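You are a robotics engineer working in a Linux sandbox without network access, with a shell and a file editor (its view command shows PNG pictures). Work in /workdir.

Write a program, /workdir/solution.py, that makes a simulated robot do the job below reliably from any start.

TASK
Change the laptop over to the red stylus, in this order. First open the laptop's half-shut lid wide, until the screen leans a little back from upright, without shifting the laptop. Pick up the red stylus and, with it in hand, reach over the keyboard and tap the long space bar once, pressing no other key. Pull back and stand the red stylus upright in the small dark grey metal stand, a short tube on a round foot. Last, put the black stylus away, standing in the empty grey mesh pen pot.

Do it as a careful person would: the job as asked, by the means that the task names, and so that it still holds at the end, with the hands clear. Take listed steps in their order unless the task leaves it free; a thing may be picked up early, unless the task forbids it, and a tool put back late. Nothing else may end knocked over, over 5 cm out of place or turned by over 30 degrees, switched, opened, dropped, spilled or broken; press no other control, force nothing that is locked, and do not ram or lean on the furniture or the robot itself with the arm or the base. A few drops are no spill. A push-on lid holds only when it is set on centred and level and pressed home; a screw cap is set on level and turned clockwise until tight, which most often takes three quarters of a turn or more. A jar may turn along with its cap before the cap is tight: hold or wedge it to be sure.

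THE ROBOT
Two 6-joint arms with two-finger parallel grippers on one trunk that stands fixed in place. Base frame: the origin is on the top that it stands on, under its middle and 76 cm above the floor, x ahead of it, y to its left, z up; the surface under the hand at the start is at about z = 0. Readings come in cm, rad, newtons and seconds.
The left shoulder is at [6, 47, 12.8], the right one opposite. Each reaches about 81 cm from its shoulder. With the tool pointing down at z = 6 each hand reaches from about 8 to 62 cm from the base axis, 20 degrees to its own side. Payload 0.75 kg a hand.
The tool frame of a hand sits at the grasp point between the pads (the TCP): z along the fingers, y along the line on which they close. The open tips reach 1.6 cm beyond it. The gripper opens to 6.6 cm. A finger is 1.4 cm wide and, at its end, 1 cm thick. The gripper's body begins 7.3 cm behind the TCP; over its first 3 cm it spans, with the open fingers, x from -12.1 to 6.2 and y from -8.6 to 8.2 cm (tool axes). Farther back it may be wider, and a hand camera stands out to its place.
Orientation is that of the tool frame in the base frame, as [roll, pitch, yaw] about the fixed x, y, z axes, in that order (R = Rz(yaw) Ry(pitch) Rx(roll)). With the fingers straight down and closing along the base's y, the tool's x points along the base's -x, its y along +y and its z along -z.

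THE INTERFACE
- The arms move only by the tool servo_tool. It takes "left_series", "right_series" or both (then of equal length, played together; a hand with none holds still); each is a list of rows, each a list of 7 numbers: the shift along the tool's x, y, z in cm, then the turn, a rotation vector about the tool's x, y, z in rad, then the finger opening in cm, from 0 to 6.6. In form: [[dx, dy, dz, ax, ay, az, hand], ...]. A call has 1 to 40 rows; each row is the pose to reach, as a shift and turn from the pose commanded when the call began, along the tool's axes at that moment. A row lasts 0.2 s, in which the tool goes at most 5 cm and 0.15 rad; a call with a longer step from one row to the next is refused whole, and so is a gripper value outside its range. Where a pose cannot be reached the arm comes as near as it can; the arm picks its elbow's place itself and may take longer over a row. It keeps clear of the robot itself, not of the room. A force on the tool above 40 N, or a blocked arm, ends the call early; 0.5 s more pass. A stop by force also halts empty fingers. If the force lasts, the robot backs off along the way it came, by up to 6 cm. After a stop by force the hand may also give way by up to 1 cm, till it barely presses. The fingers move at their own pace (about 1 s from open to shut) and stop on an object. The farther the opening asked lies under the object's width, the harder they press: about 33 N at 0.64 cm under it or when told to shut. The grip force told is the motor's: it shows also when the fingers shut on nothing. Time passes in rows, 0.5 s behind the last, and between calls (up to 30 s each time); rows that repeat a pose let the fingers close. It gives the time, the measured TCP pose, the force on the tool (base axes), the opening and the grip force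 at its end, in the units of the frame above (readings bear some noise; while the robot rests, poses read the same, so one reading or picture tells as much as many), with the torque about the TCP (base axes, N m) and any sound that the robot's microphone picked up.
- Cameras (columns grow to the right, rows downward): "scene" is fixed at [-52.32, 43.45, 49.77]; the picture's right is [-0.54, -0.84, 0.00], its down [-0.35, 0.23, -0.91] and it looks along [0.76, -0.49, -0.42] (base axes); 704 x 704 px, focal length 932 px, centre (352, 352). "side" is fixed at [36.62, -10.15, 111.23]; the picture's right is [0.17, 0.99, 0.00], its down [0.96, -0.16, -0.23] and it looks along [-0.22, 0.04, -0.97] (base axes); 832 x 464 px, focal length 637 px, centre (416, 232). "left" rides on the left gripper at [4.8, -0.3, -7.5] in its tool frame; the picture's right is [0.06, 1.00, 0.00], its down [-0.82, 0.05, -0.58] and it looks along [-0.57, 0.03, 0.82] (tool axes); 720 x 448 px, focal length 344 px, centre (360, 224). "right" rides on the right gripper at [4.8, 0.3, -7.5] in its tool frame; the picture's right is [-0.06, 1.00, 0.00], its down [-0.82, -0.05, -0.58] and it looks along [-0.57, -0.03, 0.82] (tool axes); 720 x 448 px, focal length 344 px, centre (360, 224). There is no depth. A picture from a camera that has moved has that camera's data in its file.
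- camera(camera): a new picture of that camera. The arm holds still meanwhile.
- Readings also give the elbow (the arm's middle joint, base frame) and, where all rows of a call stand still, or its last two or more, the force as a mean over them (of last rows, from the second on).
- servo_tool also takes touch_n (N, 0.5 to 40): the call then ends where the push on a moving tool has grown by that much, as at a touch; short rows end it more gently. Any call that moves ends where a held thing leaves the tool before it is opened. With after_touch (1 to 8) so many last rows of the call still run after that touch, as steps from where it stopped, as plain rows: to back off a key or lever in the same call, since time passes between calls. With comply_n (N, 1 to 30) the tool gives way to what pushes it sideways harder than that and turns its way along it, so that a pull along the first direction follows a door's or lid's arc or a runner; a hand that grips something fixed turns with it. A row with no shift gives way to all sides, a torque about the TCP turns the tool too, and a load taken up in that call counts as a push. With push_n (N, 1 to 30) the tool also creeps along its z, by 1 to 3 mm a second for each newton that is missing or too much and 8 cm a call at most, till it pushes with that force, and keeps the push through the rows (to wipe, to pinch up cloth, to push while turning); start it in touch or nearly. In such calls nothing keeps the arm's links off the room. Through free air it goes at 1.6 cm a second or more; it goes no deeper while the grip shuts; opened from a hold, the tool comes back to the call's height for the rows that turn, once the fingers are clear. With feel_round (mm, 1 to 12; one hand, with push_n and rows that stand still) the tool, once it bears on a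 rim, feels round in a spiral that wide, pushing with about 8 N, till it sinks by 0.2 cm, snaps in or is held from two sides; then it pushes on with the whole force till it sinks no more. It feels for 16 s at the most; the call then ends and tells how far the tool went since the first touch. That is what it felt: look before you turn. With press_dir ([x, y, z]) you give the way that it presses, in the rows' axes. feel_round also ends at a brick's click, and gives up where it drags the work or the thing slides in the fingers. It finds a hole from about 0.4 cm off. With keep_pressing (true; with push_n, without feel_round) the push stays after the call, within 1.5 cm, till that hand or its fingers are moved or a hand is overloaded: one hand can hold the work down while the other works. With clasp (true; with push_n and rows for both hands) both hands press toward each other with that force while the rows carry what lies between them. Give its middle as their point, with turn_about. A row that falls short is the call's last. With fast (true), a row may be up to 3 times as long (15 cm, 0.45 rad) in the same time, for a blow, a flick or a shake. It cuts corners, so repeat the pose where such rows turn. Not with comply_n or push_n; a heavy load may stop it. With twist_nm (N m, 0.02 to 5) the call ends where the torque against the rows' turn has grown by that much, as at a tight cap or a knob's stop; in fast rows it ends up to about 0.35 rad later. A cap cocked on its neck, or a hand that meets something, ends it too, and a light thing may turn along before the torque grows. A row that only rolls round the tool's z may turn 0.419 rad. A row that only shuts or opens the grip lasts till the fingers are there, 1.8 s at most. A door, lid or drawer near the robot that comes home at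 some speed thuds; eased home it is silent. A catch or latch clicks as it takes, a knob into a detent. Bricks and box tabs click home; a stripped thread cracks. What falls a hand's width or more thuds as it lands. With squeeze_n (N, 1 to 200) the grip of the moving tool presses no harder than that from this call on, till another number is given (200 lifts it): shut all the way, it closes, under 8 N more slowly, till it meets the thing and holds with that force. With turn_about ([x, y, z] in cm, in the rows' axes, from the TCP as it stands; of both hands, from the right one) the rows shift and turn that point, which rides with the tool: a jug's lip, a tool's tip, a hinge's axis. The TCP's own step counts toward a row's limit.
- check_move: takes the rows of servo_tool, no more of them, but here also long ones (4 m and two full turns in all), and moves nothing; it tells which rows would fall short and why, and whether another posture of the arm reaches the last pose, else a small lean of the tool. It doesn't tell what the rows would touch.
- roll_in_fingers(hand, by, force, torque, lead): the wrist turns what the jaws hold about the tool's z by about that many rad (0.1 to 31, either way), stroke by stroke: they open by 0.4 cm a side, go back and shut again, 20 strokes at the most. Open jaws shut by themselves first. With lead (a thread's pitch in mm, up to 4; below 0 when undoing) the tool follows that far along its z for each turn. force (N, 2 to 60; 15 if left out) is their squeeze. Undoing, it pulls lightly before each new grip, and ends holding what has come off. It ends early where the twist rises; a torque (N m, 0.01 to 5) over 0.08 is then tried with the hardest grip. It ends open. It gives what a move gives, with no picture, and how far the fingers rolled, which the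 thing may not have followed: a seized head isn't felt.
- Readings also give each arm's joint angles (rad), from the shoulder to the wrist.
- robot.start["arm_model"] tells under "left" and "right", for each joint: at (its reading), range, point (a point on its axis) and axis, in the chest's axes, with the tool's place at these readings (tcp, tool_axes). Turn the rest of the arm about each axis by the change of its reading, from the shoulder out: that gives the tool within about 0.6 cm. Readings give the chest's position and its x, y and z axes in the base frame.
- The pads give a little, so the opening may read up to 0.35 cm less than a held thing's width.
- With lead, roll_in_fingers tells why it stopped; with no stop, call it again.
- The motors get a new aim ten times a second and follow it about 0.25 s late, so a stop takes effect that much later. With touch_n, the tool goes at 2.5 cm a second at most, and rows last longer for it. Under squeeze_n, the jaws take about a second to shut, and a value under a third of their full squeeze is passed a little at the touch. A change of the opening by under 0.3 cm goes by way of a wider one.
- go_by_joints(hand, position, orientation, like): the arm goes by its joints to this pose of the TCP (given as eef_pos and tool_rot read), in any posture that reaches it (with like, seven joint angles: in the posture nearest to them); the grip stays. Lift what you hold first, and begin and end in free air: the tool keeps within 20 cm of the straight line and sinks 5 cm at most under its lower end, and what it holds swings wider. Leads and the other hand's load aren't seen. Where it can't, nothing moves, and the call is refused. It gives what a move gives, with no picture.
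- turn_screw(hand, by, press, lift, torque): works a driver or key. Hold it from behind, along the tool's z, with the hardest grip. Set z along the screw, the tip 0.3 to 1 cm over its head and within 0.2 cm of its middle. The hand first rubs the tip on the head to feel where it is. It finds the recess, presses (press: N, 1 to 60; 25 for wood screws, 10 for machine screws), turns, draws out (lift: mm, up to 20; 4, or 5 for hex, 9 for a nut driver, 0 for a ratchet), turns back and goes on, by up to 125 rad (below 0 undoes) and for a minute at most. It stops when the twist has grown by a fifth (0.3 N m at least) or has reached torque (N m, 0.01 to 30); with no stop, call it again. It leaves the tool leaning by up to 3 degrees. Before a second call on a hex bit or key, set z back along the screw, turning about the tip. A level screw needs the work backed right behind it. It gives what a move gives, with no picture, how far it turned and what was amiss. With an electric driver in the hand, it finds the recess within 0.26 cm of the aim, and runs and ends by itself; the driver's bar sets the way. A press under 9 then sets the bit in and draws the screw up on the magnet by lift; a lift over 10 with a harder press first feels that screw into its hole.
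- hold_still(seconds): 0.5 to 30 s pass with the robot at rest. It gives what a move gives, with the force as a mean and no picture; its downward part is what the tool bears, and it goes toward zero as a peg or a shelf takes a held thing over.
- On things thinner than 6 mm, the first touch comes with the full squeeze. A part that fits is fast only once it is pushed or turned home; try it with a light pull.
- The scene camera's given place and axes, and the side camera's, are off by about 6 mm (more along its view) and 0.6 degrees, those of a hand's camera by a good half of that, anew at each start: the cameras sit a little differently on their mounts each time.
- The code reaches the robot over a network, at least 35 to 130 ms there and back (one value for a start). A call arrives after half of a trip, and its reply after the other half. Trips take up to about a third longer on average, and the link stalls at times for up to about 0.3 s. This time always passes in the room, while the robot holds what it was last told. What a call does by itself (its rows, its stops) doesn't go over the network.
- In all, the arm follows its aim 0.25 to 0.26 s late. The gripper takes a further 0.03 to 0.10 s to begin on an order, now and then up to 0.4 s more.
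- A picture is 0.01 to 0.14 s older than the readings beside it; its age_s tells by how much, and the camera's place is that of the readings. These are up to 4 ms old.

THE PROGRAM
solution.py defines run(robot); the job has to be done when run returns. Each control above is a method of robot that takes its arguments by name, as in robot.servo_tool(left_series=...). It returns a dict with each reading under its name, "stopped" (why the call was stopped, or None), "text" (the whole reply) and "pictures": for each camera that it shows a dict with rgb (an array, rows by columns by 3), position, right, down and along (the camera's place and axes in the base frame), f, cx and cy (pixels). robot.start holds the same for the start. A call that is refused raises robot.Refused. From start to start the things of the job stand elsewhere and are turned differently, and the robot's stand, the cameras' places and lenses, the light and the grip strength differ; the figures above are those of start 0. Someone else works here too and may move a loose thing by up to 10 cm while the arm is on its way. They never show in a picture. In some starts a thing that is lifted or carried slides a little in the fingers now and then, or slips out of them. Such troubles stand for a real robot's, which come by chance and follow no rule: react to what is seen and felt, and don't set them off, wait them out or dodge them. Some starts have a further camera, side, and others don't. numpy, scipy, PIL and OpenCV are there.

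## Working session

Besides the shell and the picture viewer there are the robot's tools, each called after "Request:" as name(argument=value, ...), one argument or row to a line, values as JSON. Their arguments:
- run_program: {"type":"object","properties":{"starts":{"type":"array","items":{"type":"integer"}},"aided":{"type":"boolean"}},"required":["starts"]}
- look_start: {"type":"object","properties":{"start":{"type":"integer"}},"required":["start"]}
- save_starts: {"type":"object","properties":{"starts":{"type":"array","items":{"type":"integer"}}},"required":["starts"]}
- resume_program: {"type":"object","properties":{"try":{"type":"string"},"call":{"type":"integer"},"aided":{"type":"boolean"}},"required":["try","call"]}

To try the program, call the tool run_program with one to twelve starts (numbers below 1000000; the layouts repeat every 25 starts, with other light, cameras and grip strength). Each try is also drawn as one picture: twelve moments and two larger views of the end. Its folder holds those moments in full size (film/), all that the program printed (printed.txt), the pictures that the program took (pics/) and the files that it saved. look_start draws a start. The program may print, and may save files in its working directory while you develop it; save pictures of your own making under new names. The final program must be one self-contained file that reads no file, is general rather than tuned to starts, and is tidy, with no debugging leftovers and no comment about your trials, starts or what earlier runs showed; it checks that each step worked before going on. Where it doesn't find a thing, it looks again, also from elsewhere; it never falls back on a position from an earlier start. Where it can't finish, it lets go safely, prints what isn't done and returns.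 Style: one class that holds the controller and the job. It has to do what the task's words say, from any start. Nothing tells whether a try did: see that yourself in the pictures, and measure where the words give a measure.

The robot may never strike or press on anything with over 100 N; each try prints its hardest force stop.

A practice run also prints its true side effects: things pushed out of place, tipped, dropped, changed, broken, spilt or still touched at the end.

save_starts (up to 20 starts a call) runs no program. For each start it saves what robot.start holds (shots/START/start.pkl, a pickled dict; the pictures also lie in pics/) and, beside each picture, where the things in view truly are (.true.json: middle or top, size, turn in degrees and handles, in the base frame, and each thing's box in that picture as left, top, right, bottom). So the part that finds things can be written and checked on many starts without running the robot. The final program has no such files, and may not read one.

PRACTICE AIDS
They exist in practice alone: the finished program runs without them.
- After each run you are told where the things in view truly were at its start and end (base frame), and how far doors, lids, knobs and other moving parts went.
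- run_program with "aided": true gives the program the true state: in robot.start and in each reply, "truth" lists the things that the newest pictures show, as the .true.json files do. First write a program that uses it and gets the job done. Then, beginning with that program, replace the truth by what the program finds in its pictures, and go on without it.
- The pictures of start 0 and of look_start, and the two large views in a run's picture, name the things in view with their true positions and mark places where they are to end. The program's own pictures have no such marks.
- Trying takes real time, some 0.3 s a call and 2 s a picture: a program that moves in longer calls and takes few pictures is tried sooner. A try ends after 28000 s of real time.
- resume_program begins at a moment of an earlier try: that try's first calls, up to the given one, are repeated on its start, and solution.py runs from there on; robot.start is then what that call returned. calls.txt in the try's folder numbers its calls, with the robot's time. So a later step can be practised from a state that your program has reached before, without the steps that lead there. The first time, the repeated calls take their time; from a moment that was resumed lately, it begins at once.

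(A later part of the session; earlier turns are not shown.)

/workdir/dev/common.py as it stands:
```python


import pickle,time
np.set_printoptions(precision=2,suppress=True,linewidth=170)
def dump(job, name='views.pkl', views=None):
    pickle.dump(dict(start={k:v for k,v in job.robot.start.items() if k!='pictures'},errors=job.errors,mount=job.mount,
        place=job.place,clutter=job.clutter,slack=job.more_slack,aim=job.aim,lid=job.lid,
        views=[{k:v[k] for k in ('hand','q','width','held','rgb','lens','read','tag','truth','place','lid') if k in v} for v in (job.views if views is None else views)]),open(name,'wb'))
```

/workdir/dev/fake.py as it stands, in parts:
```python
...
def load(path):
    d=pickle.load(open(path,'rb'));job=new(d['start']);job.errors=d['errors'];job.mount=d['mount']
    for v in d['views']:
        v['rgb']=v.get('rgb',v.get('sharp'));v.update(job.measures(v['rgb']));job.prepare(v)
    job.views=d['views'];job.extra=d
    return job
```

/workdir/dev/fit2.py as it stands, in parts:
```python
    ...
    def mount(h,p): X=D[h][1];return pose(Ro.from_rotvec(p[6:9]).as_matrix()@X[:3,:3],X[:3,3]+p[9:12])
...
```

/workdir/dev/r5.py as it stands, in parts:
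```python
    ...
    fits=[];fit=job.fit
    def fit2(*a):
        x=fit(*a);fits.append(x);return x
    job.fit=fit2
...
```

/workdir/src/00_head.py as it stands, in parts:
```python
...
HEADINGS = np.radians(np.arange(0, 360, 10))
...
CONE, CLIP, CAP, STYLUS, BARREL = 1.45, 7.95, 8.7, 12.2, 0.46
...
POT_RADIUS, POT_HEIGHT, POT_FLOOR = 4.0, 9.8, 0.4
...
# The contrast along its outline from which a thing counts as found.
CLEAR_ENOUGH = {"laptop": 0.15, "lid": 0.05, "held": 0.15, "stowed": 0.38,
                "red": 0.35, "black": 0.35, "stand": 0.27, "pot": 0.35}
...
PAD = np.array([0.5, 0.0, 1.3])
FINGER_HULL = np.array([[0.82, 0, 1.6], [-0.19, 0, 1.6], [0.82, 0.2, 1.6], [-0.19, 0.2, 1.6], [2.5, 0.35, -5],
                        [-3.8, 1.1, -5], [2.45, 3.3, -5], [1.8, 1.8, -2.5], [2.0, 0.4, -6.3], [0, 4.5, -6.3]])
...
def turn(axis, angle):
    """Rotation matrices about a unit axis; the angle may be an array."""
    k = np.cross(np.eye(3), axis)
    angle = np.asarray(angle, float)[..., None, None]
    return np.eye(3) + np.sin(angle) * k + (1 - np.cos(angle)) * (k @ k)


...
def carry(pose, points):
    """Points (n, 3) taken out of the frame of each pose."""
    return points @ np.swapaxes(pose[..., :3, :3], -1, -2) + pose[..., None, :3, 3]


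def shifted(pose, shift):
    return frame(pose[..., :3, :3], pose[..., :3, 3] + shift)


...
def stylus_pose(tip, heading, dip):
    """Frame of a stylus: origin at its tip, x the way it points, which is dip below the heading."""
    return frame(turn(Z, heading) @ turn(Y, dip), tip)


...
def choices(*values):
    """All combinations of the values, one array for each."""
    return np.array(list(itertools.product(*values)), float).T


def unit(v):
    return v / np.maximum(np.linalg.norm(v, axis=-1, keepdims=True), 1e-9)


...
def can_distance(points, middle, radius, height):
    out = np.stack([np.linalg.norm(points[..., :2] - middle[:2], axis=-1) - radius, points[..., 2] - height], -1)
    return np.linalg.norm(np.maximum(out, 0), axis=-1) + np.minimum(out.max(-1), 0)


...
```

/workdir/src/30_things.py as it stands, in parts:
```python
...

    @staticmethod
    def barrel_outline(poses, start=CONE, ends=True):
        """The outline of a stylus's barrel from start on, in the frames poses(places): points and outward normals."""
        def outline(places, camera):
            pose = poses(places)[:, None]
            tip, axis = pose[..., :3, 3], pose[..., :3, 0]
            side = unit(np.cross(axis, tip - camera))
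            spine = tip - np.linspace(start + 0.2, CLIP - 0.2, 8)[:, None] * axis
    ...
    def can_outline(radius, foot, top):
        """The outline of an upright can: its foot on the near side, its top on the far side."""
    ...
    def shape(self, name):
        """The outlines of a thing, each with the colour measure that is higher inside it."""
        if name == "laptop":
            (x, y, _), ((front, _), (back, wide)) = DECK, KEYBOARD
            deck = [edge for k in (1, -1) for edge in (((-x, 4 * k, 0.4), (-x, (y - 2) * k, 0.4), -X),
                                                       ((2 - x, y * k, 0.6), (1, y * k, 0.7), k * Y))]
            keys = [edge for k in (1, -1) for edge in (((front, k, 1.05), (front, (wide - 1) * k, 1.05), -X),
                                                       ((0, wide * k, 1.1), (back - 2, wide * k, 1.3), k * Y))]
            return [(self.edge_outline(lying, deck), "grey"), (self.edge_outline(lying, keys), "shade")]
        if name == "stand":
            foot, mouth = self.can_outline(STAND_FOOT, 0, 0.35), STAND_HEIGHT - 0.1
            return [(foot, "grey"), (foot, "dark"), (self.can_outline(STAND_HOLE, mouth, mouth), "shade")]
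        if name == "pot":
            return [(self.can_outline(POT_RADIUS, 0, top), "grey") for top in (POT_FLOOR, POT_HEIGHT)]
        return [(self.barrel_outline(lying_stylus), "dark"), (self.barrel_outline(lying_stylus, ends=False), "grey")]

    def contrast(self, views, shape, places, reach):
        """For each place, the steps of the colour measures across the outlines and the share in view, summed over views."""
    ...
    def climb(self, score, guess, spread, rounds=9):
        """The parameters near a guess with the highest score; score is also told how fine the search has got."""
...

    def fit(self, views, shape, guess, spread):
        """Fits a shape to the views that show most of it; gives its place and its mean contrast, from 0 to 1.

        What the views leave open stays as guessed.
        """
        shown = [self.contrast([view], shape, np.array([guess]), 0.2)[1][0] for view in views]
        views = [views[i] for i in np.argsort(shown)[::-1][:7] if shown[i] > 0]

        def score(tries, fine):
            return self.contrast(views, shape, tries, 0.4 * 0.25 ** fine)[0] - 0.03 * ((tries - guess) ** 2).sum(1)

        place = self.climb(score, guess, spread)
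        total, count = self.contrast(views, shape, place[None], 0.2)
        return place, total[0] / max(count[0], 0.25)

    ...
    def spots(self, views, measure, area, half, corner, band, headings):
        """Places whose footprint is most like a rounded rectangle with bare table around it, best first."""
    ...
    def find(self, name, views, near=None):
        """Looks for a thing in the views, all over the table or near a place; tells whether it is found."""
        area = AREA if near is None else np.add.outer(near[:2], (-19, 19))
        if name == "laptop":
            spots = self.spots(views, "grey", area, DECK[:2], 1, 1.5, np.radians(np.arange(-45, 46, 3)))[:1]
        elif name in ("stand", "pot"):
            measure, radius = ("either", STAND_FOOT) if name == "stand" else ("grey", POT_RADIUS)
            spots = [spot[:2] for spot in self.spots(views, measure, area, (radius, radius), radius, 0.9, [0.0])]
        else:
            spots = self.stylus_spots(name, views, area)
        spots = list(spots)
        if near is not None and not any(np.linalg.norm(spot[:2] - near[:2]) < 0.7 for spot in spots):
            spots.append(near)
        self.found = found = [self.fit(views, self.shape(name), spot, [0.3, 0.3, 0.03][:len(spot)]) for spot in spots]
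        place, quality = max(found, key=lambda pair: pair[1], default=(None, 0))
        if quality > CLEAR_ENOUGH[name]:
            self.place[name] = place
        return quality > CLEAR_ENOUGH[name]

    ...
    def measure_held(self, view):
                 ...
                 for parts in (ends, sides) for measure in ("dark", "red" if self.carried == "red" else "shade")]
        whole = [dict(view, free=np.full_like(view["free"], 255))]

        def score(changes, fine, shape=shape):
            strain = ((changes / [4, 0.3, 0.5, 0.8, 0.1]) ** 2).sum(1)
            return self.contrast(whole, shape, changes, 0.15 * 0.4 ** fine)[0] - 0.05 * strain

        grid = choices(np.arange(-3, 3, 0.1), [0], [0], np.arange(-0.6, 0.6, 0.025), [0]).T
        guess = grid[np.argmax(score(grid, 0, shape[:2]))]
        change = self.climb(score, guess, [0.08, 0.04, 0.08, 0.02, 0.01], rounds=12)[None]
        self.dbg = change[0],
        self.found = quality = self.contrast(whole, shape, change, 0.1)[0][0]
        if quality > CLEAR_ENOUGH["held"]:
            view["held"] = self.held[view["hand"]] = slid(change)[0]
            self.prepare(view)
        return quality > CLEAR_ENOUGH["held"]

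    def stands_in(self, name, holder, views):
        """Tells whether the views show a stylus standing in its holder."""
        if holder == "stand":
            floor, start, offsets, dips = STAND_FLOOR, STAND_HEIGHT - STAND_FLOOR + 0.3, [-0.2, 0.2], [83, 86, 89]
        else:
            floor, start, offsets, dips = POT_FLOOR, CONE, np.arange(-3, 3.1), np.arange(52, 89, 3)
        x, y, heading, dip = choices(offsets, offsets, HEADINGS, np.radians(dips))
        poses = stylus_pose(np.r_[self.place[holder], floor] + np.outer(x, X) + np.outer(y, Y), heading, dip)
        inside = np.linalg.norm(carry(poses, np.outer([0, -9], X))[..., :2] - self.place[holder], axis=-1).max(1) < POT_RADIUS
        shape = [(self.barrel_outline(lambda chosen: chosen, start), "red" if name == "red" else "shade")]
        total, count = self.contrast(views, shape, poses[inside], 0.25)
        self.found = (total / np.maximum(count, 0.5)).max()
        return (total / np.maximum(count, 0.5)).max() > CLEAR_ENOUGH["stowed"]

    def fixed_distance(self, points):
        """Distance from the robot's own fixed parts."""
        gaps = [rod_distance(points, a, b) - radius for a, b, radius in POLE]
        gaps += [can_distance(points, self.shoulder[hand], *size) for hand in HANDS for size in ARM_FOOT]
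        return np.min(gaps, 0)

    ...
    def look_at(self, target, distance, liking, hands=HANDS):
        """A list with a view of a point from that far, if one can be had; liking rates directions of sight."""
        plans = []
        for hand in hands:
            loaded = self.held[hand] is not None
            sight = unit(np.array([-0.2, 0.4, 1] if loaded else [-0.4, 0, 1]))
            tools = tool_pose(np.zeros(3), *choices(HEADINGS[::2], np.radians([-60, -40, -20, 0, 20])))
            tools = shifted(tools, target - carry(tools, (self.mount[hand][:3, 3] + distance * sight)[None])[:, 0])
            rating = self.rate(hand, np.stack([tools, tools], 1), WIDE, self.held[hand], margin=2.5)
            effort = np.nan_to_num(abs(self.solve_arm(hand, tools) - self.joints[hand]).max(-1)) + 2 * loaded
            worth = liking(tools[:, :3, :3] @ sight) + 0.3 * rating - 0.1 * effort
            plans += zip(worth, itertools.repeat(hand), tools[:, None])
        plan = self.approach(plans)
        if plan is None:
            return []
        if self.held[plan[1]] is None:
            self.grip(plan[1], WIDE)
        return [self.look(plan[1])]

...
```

```bash
cd /workdir && python3 - <<'EOF'
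p='src/30_things.py';s=open(p).read()
def rep(a,b):
    global s
    assert s.count(a)==1,a
    s=s.replace(a,b)
rep('''            return [(self.can_outline(POT_RADIUS, 0, top), "grey") for top in (POT_FLOOR, POT_HEIGHT)]''','''            return [(self.can_outline(POT_RADIUS, 0, POT_HEIGHT), "grey")]''')
rep('''    def fit(self, views, shape, guess, spread):
        """Fits a shape to the views that show most of it; gives its place and its mean contrast, from 0 to 1.

        What the views leave open stays as guessed.
''','''    def fit(self, views, shape, guess, spread, share=0.25):
        """Fits a shape to the views that show most of it; gives its place and its mean contrast, from 0 to 1.

        What the views leave open stays as guessed. The contrast counts for less if they don't show that share of it.
''')
rep('''total[0] / max(count[0], 0.25)''','''total[0] / max(count[0], share)''')
rep('''        spots = list(spots)
        if near is not None and not any(np.linalg.norm(spot[:2] - near[:2]) < 0.7 for spot in spots):
            spots.append(near)
        self.found = found = [self.fit(views, self.shape(name), spot, [0.3, 0.3, 0.03][:len(spot)]) for spot in spots]
        place, quality = max(found, key=lambda pair: pair[1], default=(None, 0))
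''','''        shape, spread = self.shape(name), [0.3, 0.3, 0.03][:2 if name in ("stand", "pot") else 3]
        found = [self.fit(views, shape, spot, spread) for spot in spots]
        if near is not None:
            found = [(place, quality - 0.01 * np.linalg.norm((place - near)[:2])) for place, quality in found]
            found.append(self.fit(views, shape, near, spread, share=0.1))
        place, quality = max(found, key=lambda pair: pair[1], default=(None, 0))
''')
rep('''        guess = grid[np.argmax(score(grid, 0, shape[:2]))]
        change = self.climb(score, guess, [0.08, 0.04, 0.08, 0.02, 0.01], rounds=12)[None]
''','''        guesses = [np.zeros(5)] + [grid[np.argmax(score(grid, 0, part))] for part in (shape[:2], shape)]
        changes = np.array([self.climb(score, guess, [0.08, 0.04, 0.08, 0.02, 0.01], rounds=12) for guess in guesses])
        change = changes[[np.argmax(score(changes, 1))]]
''')
a=s.index('        x, y, heading, dip = choices(offsets');b=s.index('    def fixed_distance')
s=s[:a]+'''
        def poses(places):
            return stylus_pose(np.c_[self.place[holder] + places[:, :2], np.full(len(places), floor)], *places.T[2:])

        places = choices(offsets, offsets, HEADINGS, np.radians(dips)).T
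        spines = carry(poses(places), np.outer([0, -9], X))
        places = places[(can_distance(spines, self.place[holder], POT_RADIUS, STYLUS) < 0).all(1)]
        shape = [(self.barrel_outline(poses, start), "red" if name == "red" else "shade")]
        total, count = self.contrast(views, shape, places, 0.25)
        guess = places[np.argmax(total / np.maximum(count, 0.5))]
        self.found = quality = self.fit(views, shape, guess, [0.2, 0.2, 0.05, 0.02], share=0.5)[1]
        return quality > CLEAR_ENOUGH["stowed"]

'''+s[b:]
rep('''sight = unit(np.array([-0.2, 0.4, 1] if loaded else [-0.4, 0, 1]))''','''sight = unit(SIGHT * [1, loaded, 1])''')
open(p,'w').write(s)
p='src/00_head.py';s=open(p).read()
rep('''FINGER_HULL =''','''# A line of sight of the hand's camera that passes the fingers and a held stylus.
SIGHT = np.array([-0.35, 0.36, 1.0])
FINGER_HULL =''')
open(p,'w').write(s)
p='src/40_job.py';s=open(p).read()
rep('''    @staticmethod
    def upright_paths(tip, over, heading, dip, side, held):
        """From where the hand's camera shows the goal beside the stylus, to a height over it, down and back out."""
        tool = stylus_pose(tip, heading, dip) @ np.linalg.inv(held)
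        above = shifted(tool, (over - tip[..., 2:]) * Z)
        eye = shifted(above, (turn(Z, heading) @ (12 * X + 6 * side[:, None] * Y)[..., None])[..., 0] + 3 * Z)
''','''    def upright_paths(self, tip, over, heading, dip, side, held):
        """From where the hand's camera shows the goal beside the stylus, to a height over it, down and back out."""
        tool = stylus_pose(tip, heading, dip) @ np.linalg.inv(held)
        above = shifted(tool, (over - tip[..., 2:]) * Z)
        sight = np.einsum("nij,nj->ni", tool[:, :3, :3], SIGHT * (1 + np.outer(side - 1, Y)))
        to_goal = tip * [1, 1, 0] + over / 2 * Z - carry(above, self.mount["left"][None, :3, 3])[:, 0] - 3 * Z
        eye = shifted(above, 3 * Z + to_goal - sight * to_goal[:, 2:] / np.minimum(sight[:, 2:], -0.3))
''')
open(p,'w').write(s)
EOF
./build.sh dev/common.py dev/t_log.py; cd dev; cat dry.py | head -60; cat > r6.py <<'EOF'
from fake import *
import re
for r in sys.argv[1:]:
    job=load('../runs/%s/steps.pkl'%r);job.lid=1.8;V=job.views;log=open('../runs/%s/log.txt'%r).read();job.place=job.extra['place']
    print('==',r)
    for name,holder in(('red','stand'),('black','pot')):
        pos=[int(x) for x in re.findall(r'stands_in %s \w+ v(\d+)'%name,log)][:4]
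        out=[]
        for n in pos: job.stands_in(name,holder,[V[n]]);out.append(job.found)
        neg=[]
        for v in V[:pos[0]]:
            if v['held'] is None and job.contrast([v],job.shape(holder),job.place[holder][None],0.2)[1][0]>0.25: job.stands_in(name,holder,[v]);neg.append(job.found)
        print(name,'pos',np.array(out),'neg',np.array(neg))
EOF
python3 r6.py 014_start0 014_start9 014_start17 014_start2;  python3 r5.py h 014_start9 | grep black;python3 r5.py f,pot 014_start9 014_start17 014_start2 | awk '!s[$1 $2 $3 $4 $5 $6 $7]++' | grep "^  pot" | cut -c1-200
```

```text
from fake import *
L=pickle.load(open('layouts.pkl','rb'));mount=pickle.load(open('../runs/008_start5/steps.pkl','rb'))['mount']
for s in map(int,sys.argv[1:]):
    d=L[s];job=new(pickle.load(open(f'../shots/{s}/start.pkl','rb')));job.mount=mount;t=time.time();log=[]
    def ft():
        job.place={n:np.r_[p[:2],np.radians(p[2]+180)] for n,p in zip(('red','black'),d['sty'])}
        job.place.update(stand=np.array(d['stand']),pot=np.array(d['pot']),laptop=np.r_[d['laptop'],np.radians(5)]);job.lid=np.radians(35)
        g=np.stack(np.mgrid[:76,:116,:28],-1)+np.r_[AREA[:,0],0]+.25;l=np.array(d['laptop'])
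        job.clutter=np.minimum(can_distance(g,l+[-7,-57],6,10.5),box_distance(g,lying(np.r_[l+[-27.5,-36],0]),-np.array([6,3.5,4]),np.array([6,3.5,4])))
    job.find_things=ft;job.look=lambda h:{};job.measure_held=job.measure_lid=job.find=job.stands_in=lambda *a:True
    ap=job.approach
    def approach(plans):
        r=ap(plans);who=sys._getframe(1).f_code.co_name
        if r is None: log.append(who+':NONE')
        elif who=='pick':
            g=[k for k in GRASPS if np.allclose(grasp(*k),r[3])][0];log.append(f'pick {r[1][0]}{g[0]}{"c"*(g[1]>8)}{"B"*g[2]}')
        elif who=='lay': log.append(f'lay{r[3][:2].astype(int)}')
        elif who=='line_up':
            tip=(r[2][3]@job.held[r[1]])[2,3];log.append(f'{r[0]:.1f}z{tip:.1f}')
        elif who=='push_lid': log.append(f'lid {r[1][0]}{r[0]:.1f}')
        return r
    job.approach=approach
    import io,contextlib
    b=io.StringIO()
    with contextlib.redirect_stdout(b): job.run()
    print(s,*log,'|',b.getvalue().replace('All steps are done.','').strip()[:300],'%.0fs'%(time.time()-t),flush=True)
== 014_start0
red pos [0.58] neg [0.03 0.1  0.04 0.02 0.   0.08 0.05 0.14 0.06 0.05 0.09 0.07 0.   0.  ]
black pos [0.49] neg [0.12 0.09 0.1  0.16 0.04]
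== 014_start9
red pos [0.69] neg [0.06 0.06 0.05 0.07 0.04 0.05]
black pos [0.38 0.41 0.35] neg [0.04 0.08 0.13 0.11 0.09 0.13 0.14 0.1  0.19]
== 014_start17
red pos [0.72] neg [0.05 0.05 0.04 0.09 0.05 0.04 0.07 0.05 0.04 0.06 0.06 0.06 0.09 0.12]
black pos [0.56] neg [0.06 0.09 0.08 0.13]
== 014_start2
red pos [0.68] neg [0.04 0.08 0.05 0.05 0.08 0.08 0.07 0.05 0.03 0.06 0.05]
black pos [0.45] neg [0.12 0.15 0.1  0.08 0.08 0.08 0.07 0.08]
  black 31 pick [-8.82 -0.24  7.89  0.39] range [0.07 0.   0.07 0.  ] was [-8.79 -0.19  7.87]
  black 32 lay [-8.85 -0.22  7.93  0.43] range [0.11 0.   0.11 0.  ] was [-8.79 -0.21  7.88]
  black 35 pick [-5.13  0.    5.48  0.53] range [0.1  0.   0.08 0.  ] was [-5.04 -0.    5.38]
  black 36 line_up [-5.11  0.01  5.47  0.48] range [0.08 0.01 0.1  0.  ] was [-5.08  0.02  5.44]
  black 37 line_up [-5.17  0.01  5.51  0.4 ] range [0.05 0.01 0.05 0.  ] was [-5.16  0.01  5.49]
  black 40 line_up [-5.21  0.01  5.64  0.52] range [0.06 0.   0.06 0.  ] was [-5.2   0.01  5.62]
  black 41 line_up [-5.19  0.01  5.6   0.43] range [0.02 0.   0.03 0.  ] was [-5.2   0.02  5.61]Traceback (most recent call last):
  File "/workdir/dev/r5.py", line 20, in <module>
    ok=job.find(n,vs,near);p=job.place[n];cnt=job.contrast(vs,job.shape(n),p[None],0.2)[1][0]
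  File "/workdir/dev/main.py", line 782, in find
    found.append(self.fit(views, shape, near, spread, share=0.1))
                 ~~~~~~~~^^^^^^^^^^^^^^^^^^^^^^^^^^^^^^^^^^^^^^^
TypeError: fit2() got an unexpected keyword argument 'share'
```

```bash
cd /workdir && python3 - <<'EOF'
def rep(a,b):
    global s
    assert s.count(a)==1,a
    s=s.replace(a,b)
p='src/00_head.py';s=open(p).read()
rep('''# A line of sight of the hand's camera that passes the fingers and a held stylus.
SIGHT = np.array([-0.35, 0.36, 1.0])
''','''# About where the hand's camera sits, and a line of its sight that passes the fingers and a held stylus.
CAMERA, SIGHT = np.array([4.8, 0.0, -7.5]), np.array([-0.35, 0.36, 1.0])
''')
rep('"stowed": 0.38','"stowed": 0.28')
open(p,'w').write(s)
p='src/40_job.py';s=open(p).read()
rep('''    def upright_paths(self, tip,''','''    @staticmethod
    def upright_paths(tip,''')
rep('''carry(above, self.mount["left"][None, :3, 3])''','''carry(above, CAMERA[None])''')
open(p,'w').write(s)
p='src/30_things.py';s=open(p).read()
rep('''(self.mount[hand][:3, 3] + distance * sight)''','''(CAMERA + distance * sight)''')
open(p,'w').write(s)
EOF
sed -i 's/def fit2(\*a):/def fit2(*a,**k):/; s/=fit(\*a);/=fit(*a,**k);/' dev/r5.py dev/t_log.py
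./build.sh dev/common.py dev/t_log.py; cd dev; python3 r5.py f,pot 014_start9 014_start17 014_start2 | awk '!s[$1 $2 $3 $4 $5 $6 $7]++' | grep "^  pot" | cut -c1-200 & python3 dry.py $(seq 0 24) > /tmp/dry.txt; wait; cat /tmp/dry.txt
```

```text
  pot ['36 line_up'] True [ 0.03 -0.09] cnt 0.59 0.15@21.3 0.78@0.1 0.08@9.2 0.78@0.1
  pot ['36 line_up'] True [ 0.02 -0.1 ] cnt 0.59 0.15@21.3 0.78@0.1 0.08@9.2 0.78@0.1
  pot ['37 line_up'] True [-0.25  0.14] cnt 0.16 0.09@2.4 0.48@0.3
  pot ['38 look_at', '39 look_at'] True [-0.14  0.01] cnt 1.64 0.26@22.3 0.15@17.4 0.04@2.2 0.09@15.1 0.49@0.1
  pot ['40 line_up'] True [0.17 0.11] cnt 0.61 0.10@21.7 0.75@0.2 0.19@16.6 0.02@9.3 0.75@0.2
  pot ['40 line_up'] True [0.17 0.12] cnt 0.59 0.11@21.8 0.74@0.2 0.19@16.6 0.02@9.3 0.75@0.2
  pot ['41 line_up'] True [-0.38 -0.18] cnt 0.12 0.21@22.5 0.82@0.4
  pot ['40 line_up', '41 line_up'] True [0.14 0.14] cnt 0.72 0.28@21.8 0.70@0.2 0.18@16.6 0.04@4.9 0.70@0.2
  pot ['36 line_up'] True [-0.2  -0.05] cnt 0.25 0.35@0.2
  pot ['37 line_up'] True [ 0.24 -0.13] cnt 0.34 0.76@0.3
  pot ['36 line_up', '37 line_up'] True [-0.   -0.13] cnt 0.57 0.54@0.1
  pot ['40 line_up'] False [0. 0.] cnt 0.17 0.16@0.3
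  pot ['41 look_at', '42 look_at'] True [-0.1  -0.05] cnt 1.14 0.77@0.1 0.04@12.9 0.32@18.2 0.76@0.1
  pot ['43 line_up'] False [0. 0.] cnt 0.17 0.18@0.2
  pot ['44 look_at', '45 look_at'] True [ 0.   -0.01] cnt 1.14 0.75@0.0 0.04@12.8 0.29@18.1 0.75@0.0
  pot ['46 line_up'] True [-0.11  0.2 ] cnt 0.20 0.19@17.3 0.76@0.2
  pot ['46 line_up'] True [-0.12  0.2 ] cnt 0.20 0.19@17.3 0.76@0.2
  pot ['47 line_up'] True [ 0.05 -0.28] cnt 0.34 0.72@0.3
  pot ['46 line_up', '47 line_up'] True [-0.12  0.01] cnt 0.58 0.19@17.3 0.05@4.7 0.56@0.1
0 lid l1.0 pick r25 1.0z1.1 0.7z2.0 pick l30 lay[14 20] pick r40 -0.1z2.6 |  10s
1 lid l1.0 pick r25 1.0z1.1 0.7z2.0 pick r35 -0.2z3.6 |  7s
2 lid l1.0 pick r40 0.7z1.2 0.8z1.2 pick l20B lay[18 20] pick r40 -0.1z2.6 |  11s
3 lid l1.0 pick l30 1.0z1.2 0.8z1.2 pick l30 lay[10 12] pick r40 -0.1z2.6 |  11s
4 lid l1.0 pick l30 1.0z1.2 0.8z1.2 pick r30 -0.3z3.6 |  4s
5 lid l1.0 pick r30 1.0z1.2 0.8z1.2 pick l30 lay[18 20] pick r40 -0.1z2.6 |  11s
6 lid l1.0 pick r30 1.0z1.2 0.8z1.2 pick l30 lay[14 20] pick r40 -0.1z2.6 |  10s
7 lid l1.0 pick r30 1.0z1.2 0.8z1.2 pick l25 lay[18 20] pick r40 -0.1z2.6 |  10s
8 lid l1.0 pick r5 lay[14  4] pick r30 1.0z1.2 0.8z1.2 pick l40 -0.2z2.6 |  12s
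9 lid l1.0 pick l30 1.0z1.2 0.8z1.2 pick l35 -0.3z2.6 |  3s
10 lid l1.0 pick l30 1.0z1.2 0.8z1.2 pick l25 lay[14  8] pick r40 -0.1z2.6 |  10s
11 lid l1.0 pick l20B lay[14 24] pick l30 1.0z1.2 0.8z1.2 pick l30 lay[22 -8] pick r40 -0.1z2.6 |  12s
12 lid l1.0 pick l30 1.0z1.2 0.8z1.2 pick l5 lay[10 12] pick r40 -0.1z2.6 |  10s
13 lid l1.0 pick l25 1.0z1.1 0.7z2.0 pick l35 -0.6z3.6 |  2s
14 lid l1.0 pick l30 1.0z1.2 0.8z1.2 pick l30 lay[14 20] pick r40 -0.1z2.6 |  9s
15 lid l1.0 pick l30 1.0z1.2 0.8z1.2 pick r35 -0.2z3.6 |  3s
16 lid l1.0 pick l30 1.0z1.2 0.8z1.2 pick l30 lay[10 12] pick r40 -0.1z2.6 |  8s
17 lid l1.0 pick l30 1.0z1.2 0.8z1.2 pick l30 lay[26  8] pick r40 -0.1z2.6 |  10s
18 lid l1.0 pick r25 1.0z1.1 0.7z2.0 pick r35 -0.2z3.6 |  4s
19 lid l1.0 pick l30 1.0z1.2 0.8z1.2 pick l30 lay[14 20] pick r40 -0.1z2.6 |  9s
20 lid l1.0 pick l5 lay[30 28] pick l30 1.0z1.2 0.8z1.2 pick r40 -0.1z2.6 |  8s
21 lid l1.0 pick r30 1.0z1.2 0.8z1.2 pick l25 lay[22 16] pick r40 -0.1z2.6 |  10s
22 lid l1.0 pick l30 1.0z1.2 0.8z1.2 pick l5 lay[14  8] pick r40 -0.1z2.6 |  12s
23 lid l1.0 pick l25 1.0z1.1 0.7z2.0 pick l30 lay[10 12] pick r40 -0.1z2.6 |  10s
24 lid l1.0 pick l30 1.0z1.2 0.8z1.2 pick l20B lay[30 16] pick r40 -0.1z2.6 |  10s
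```

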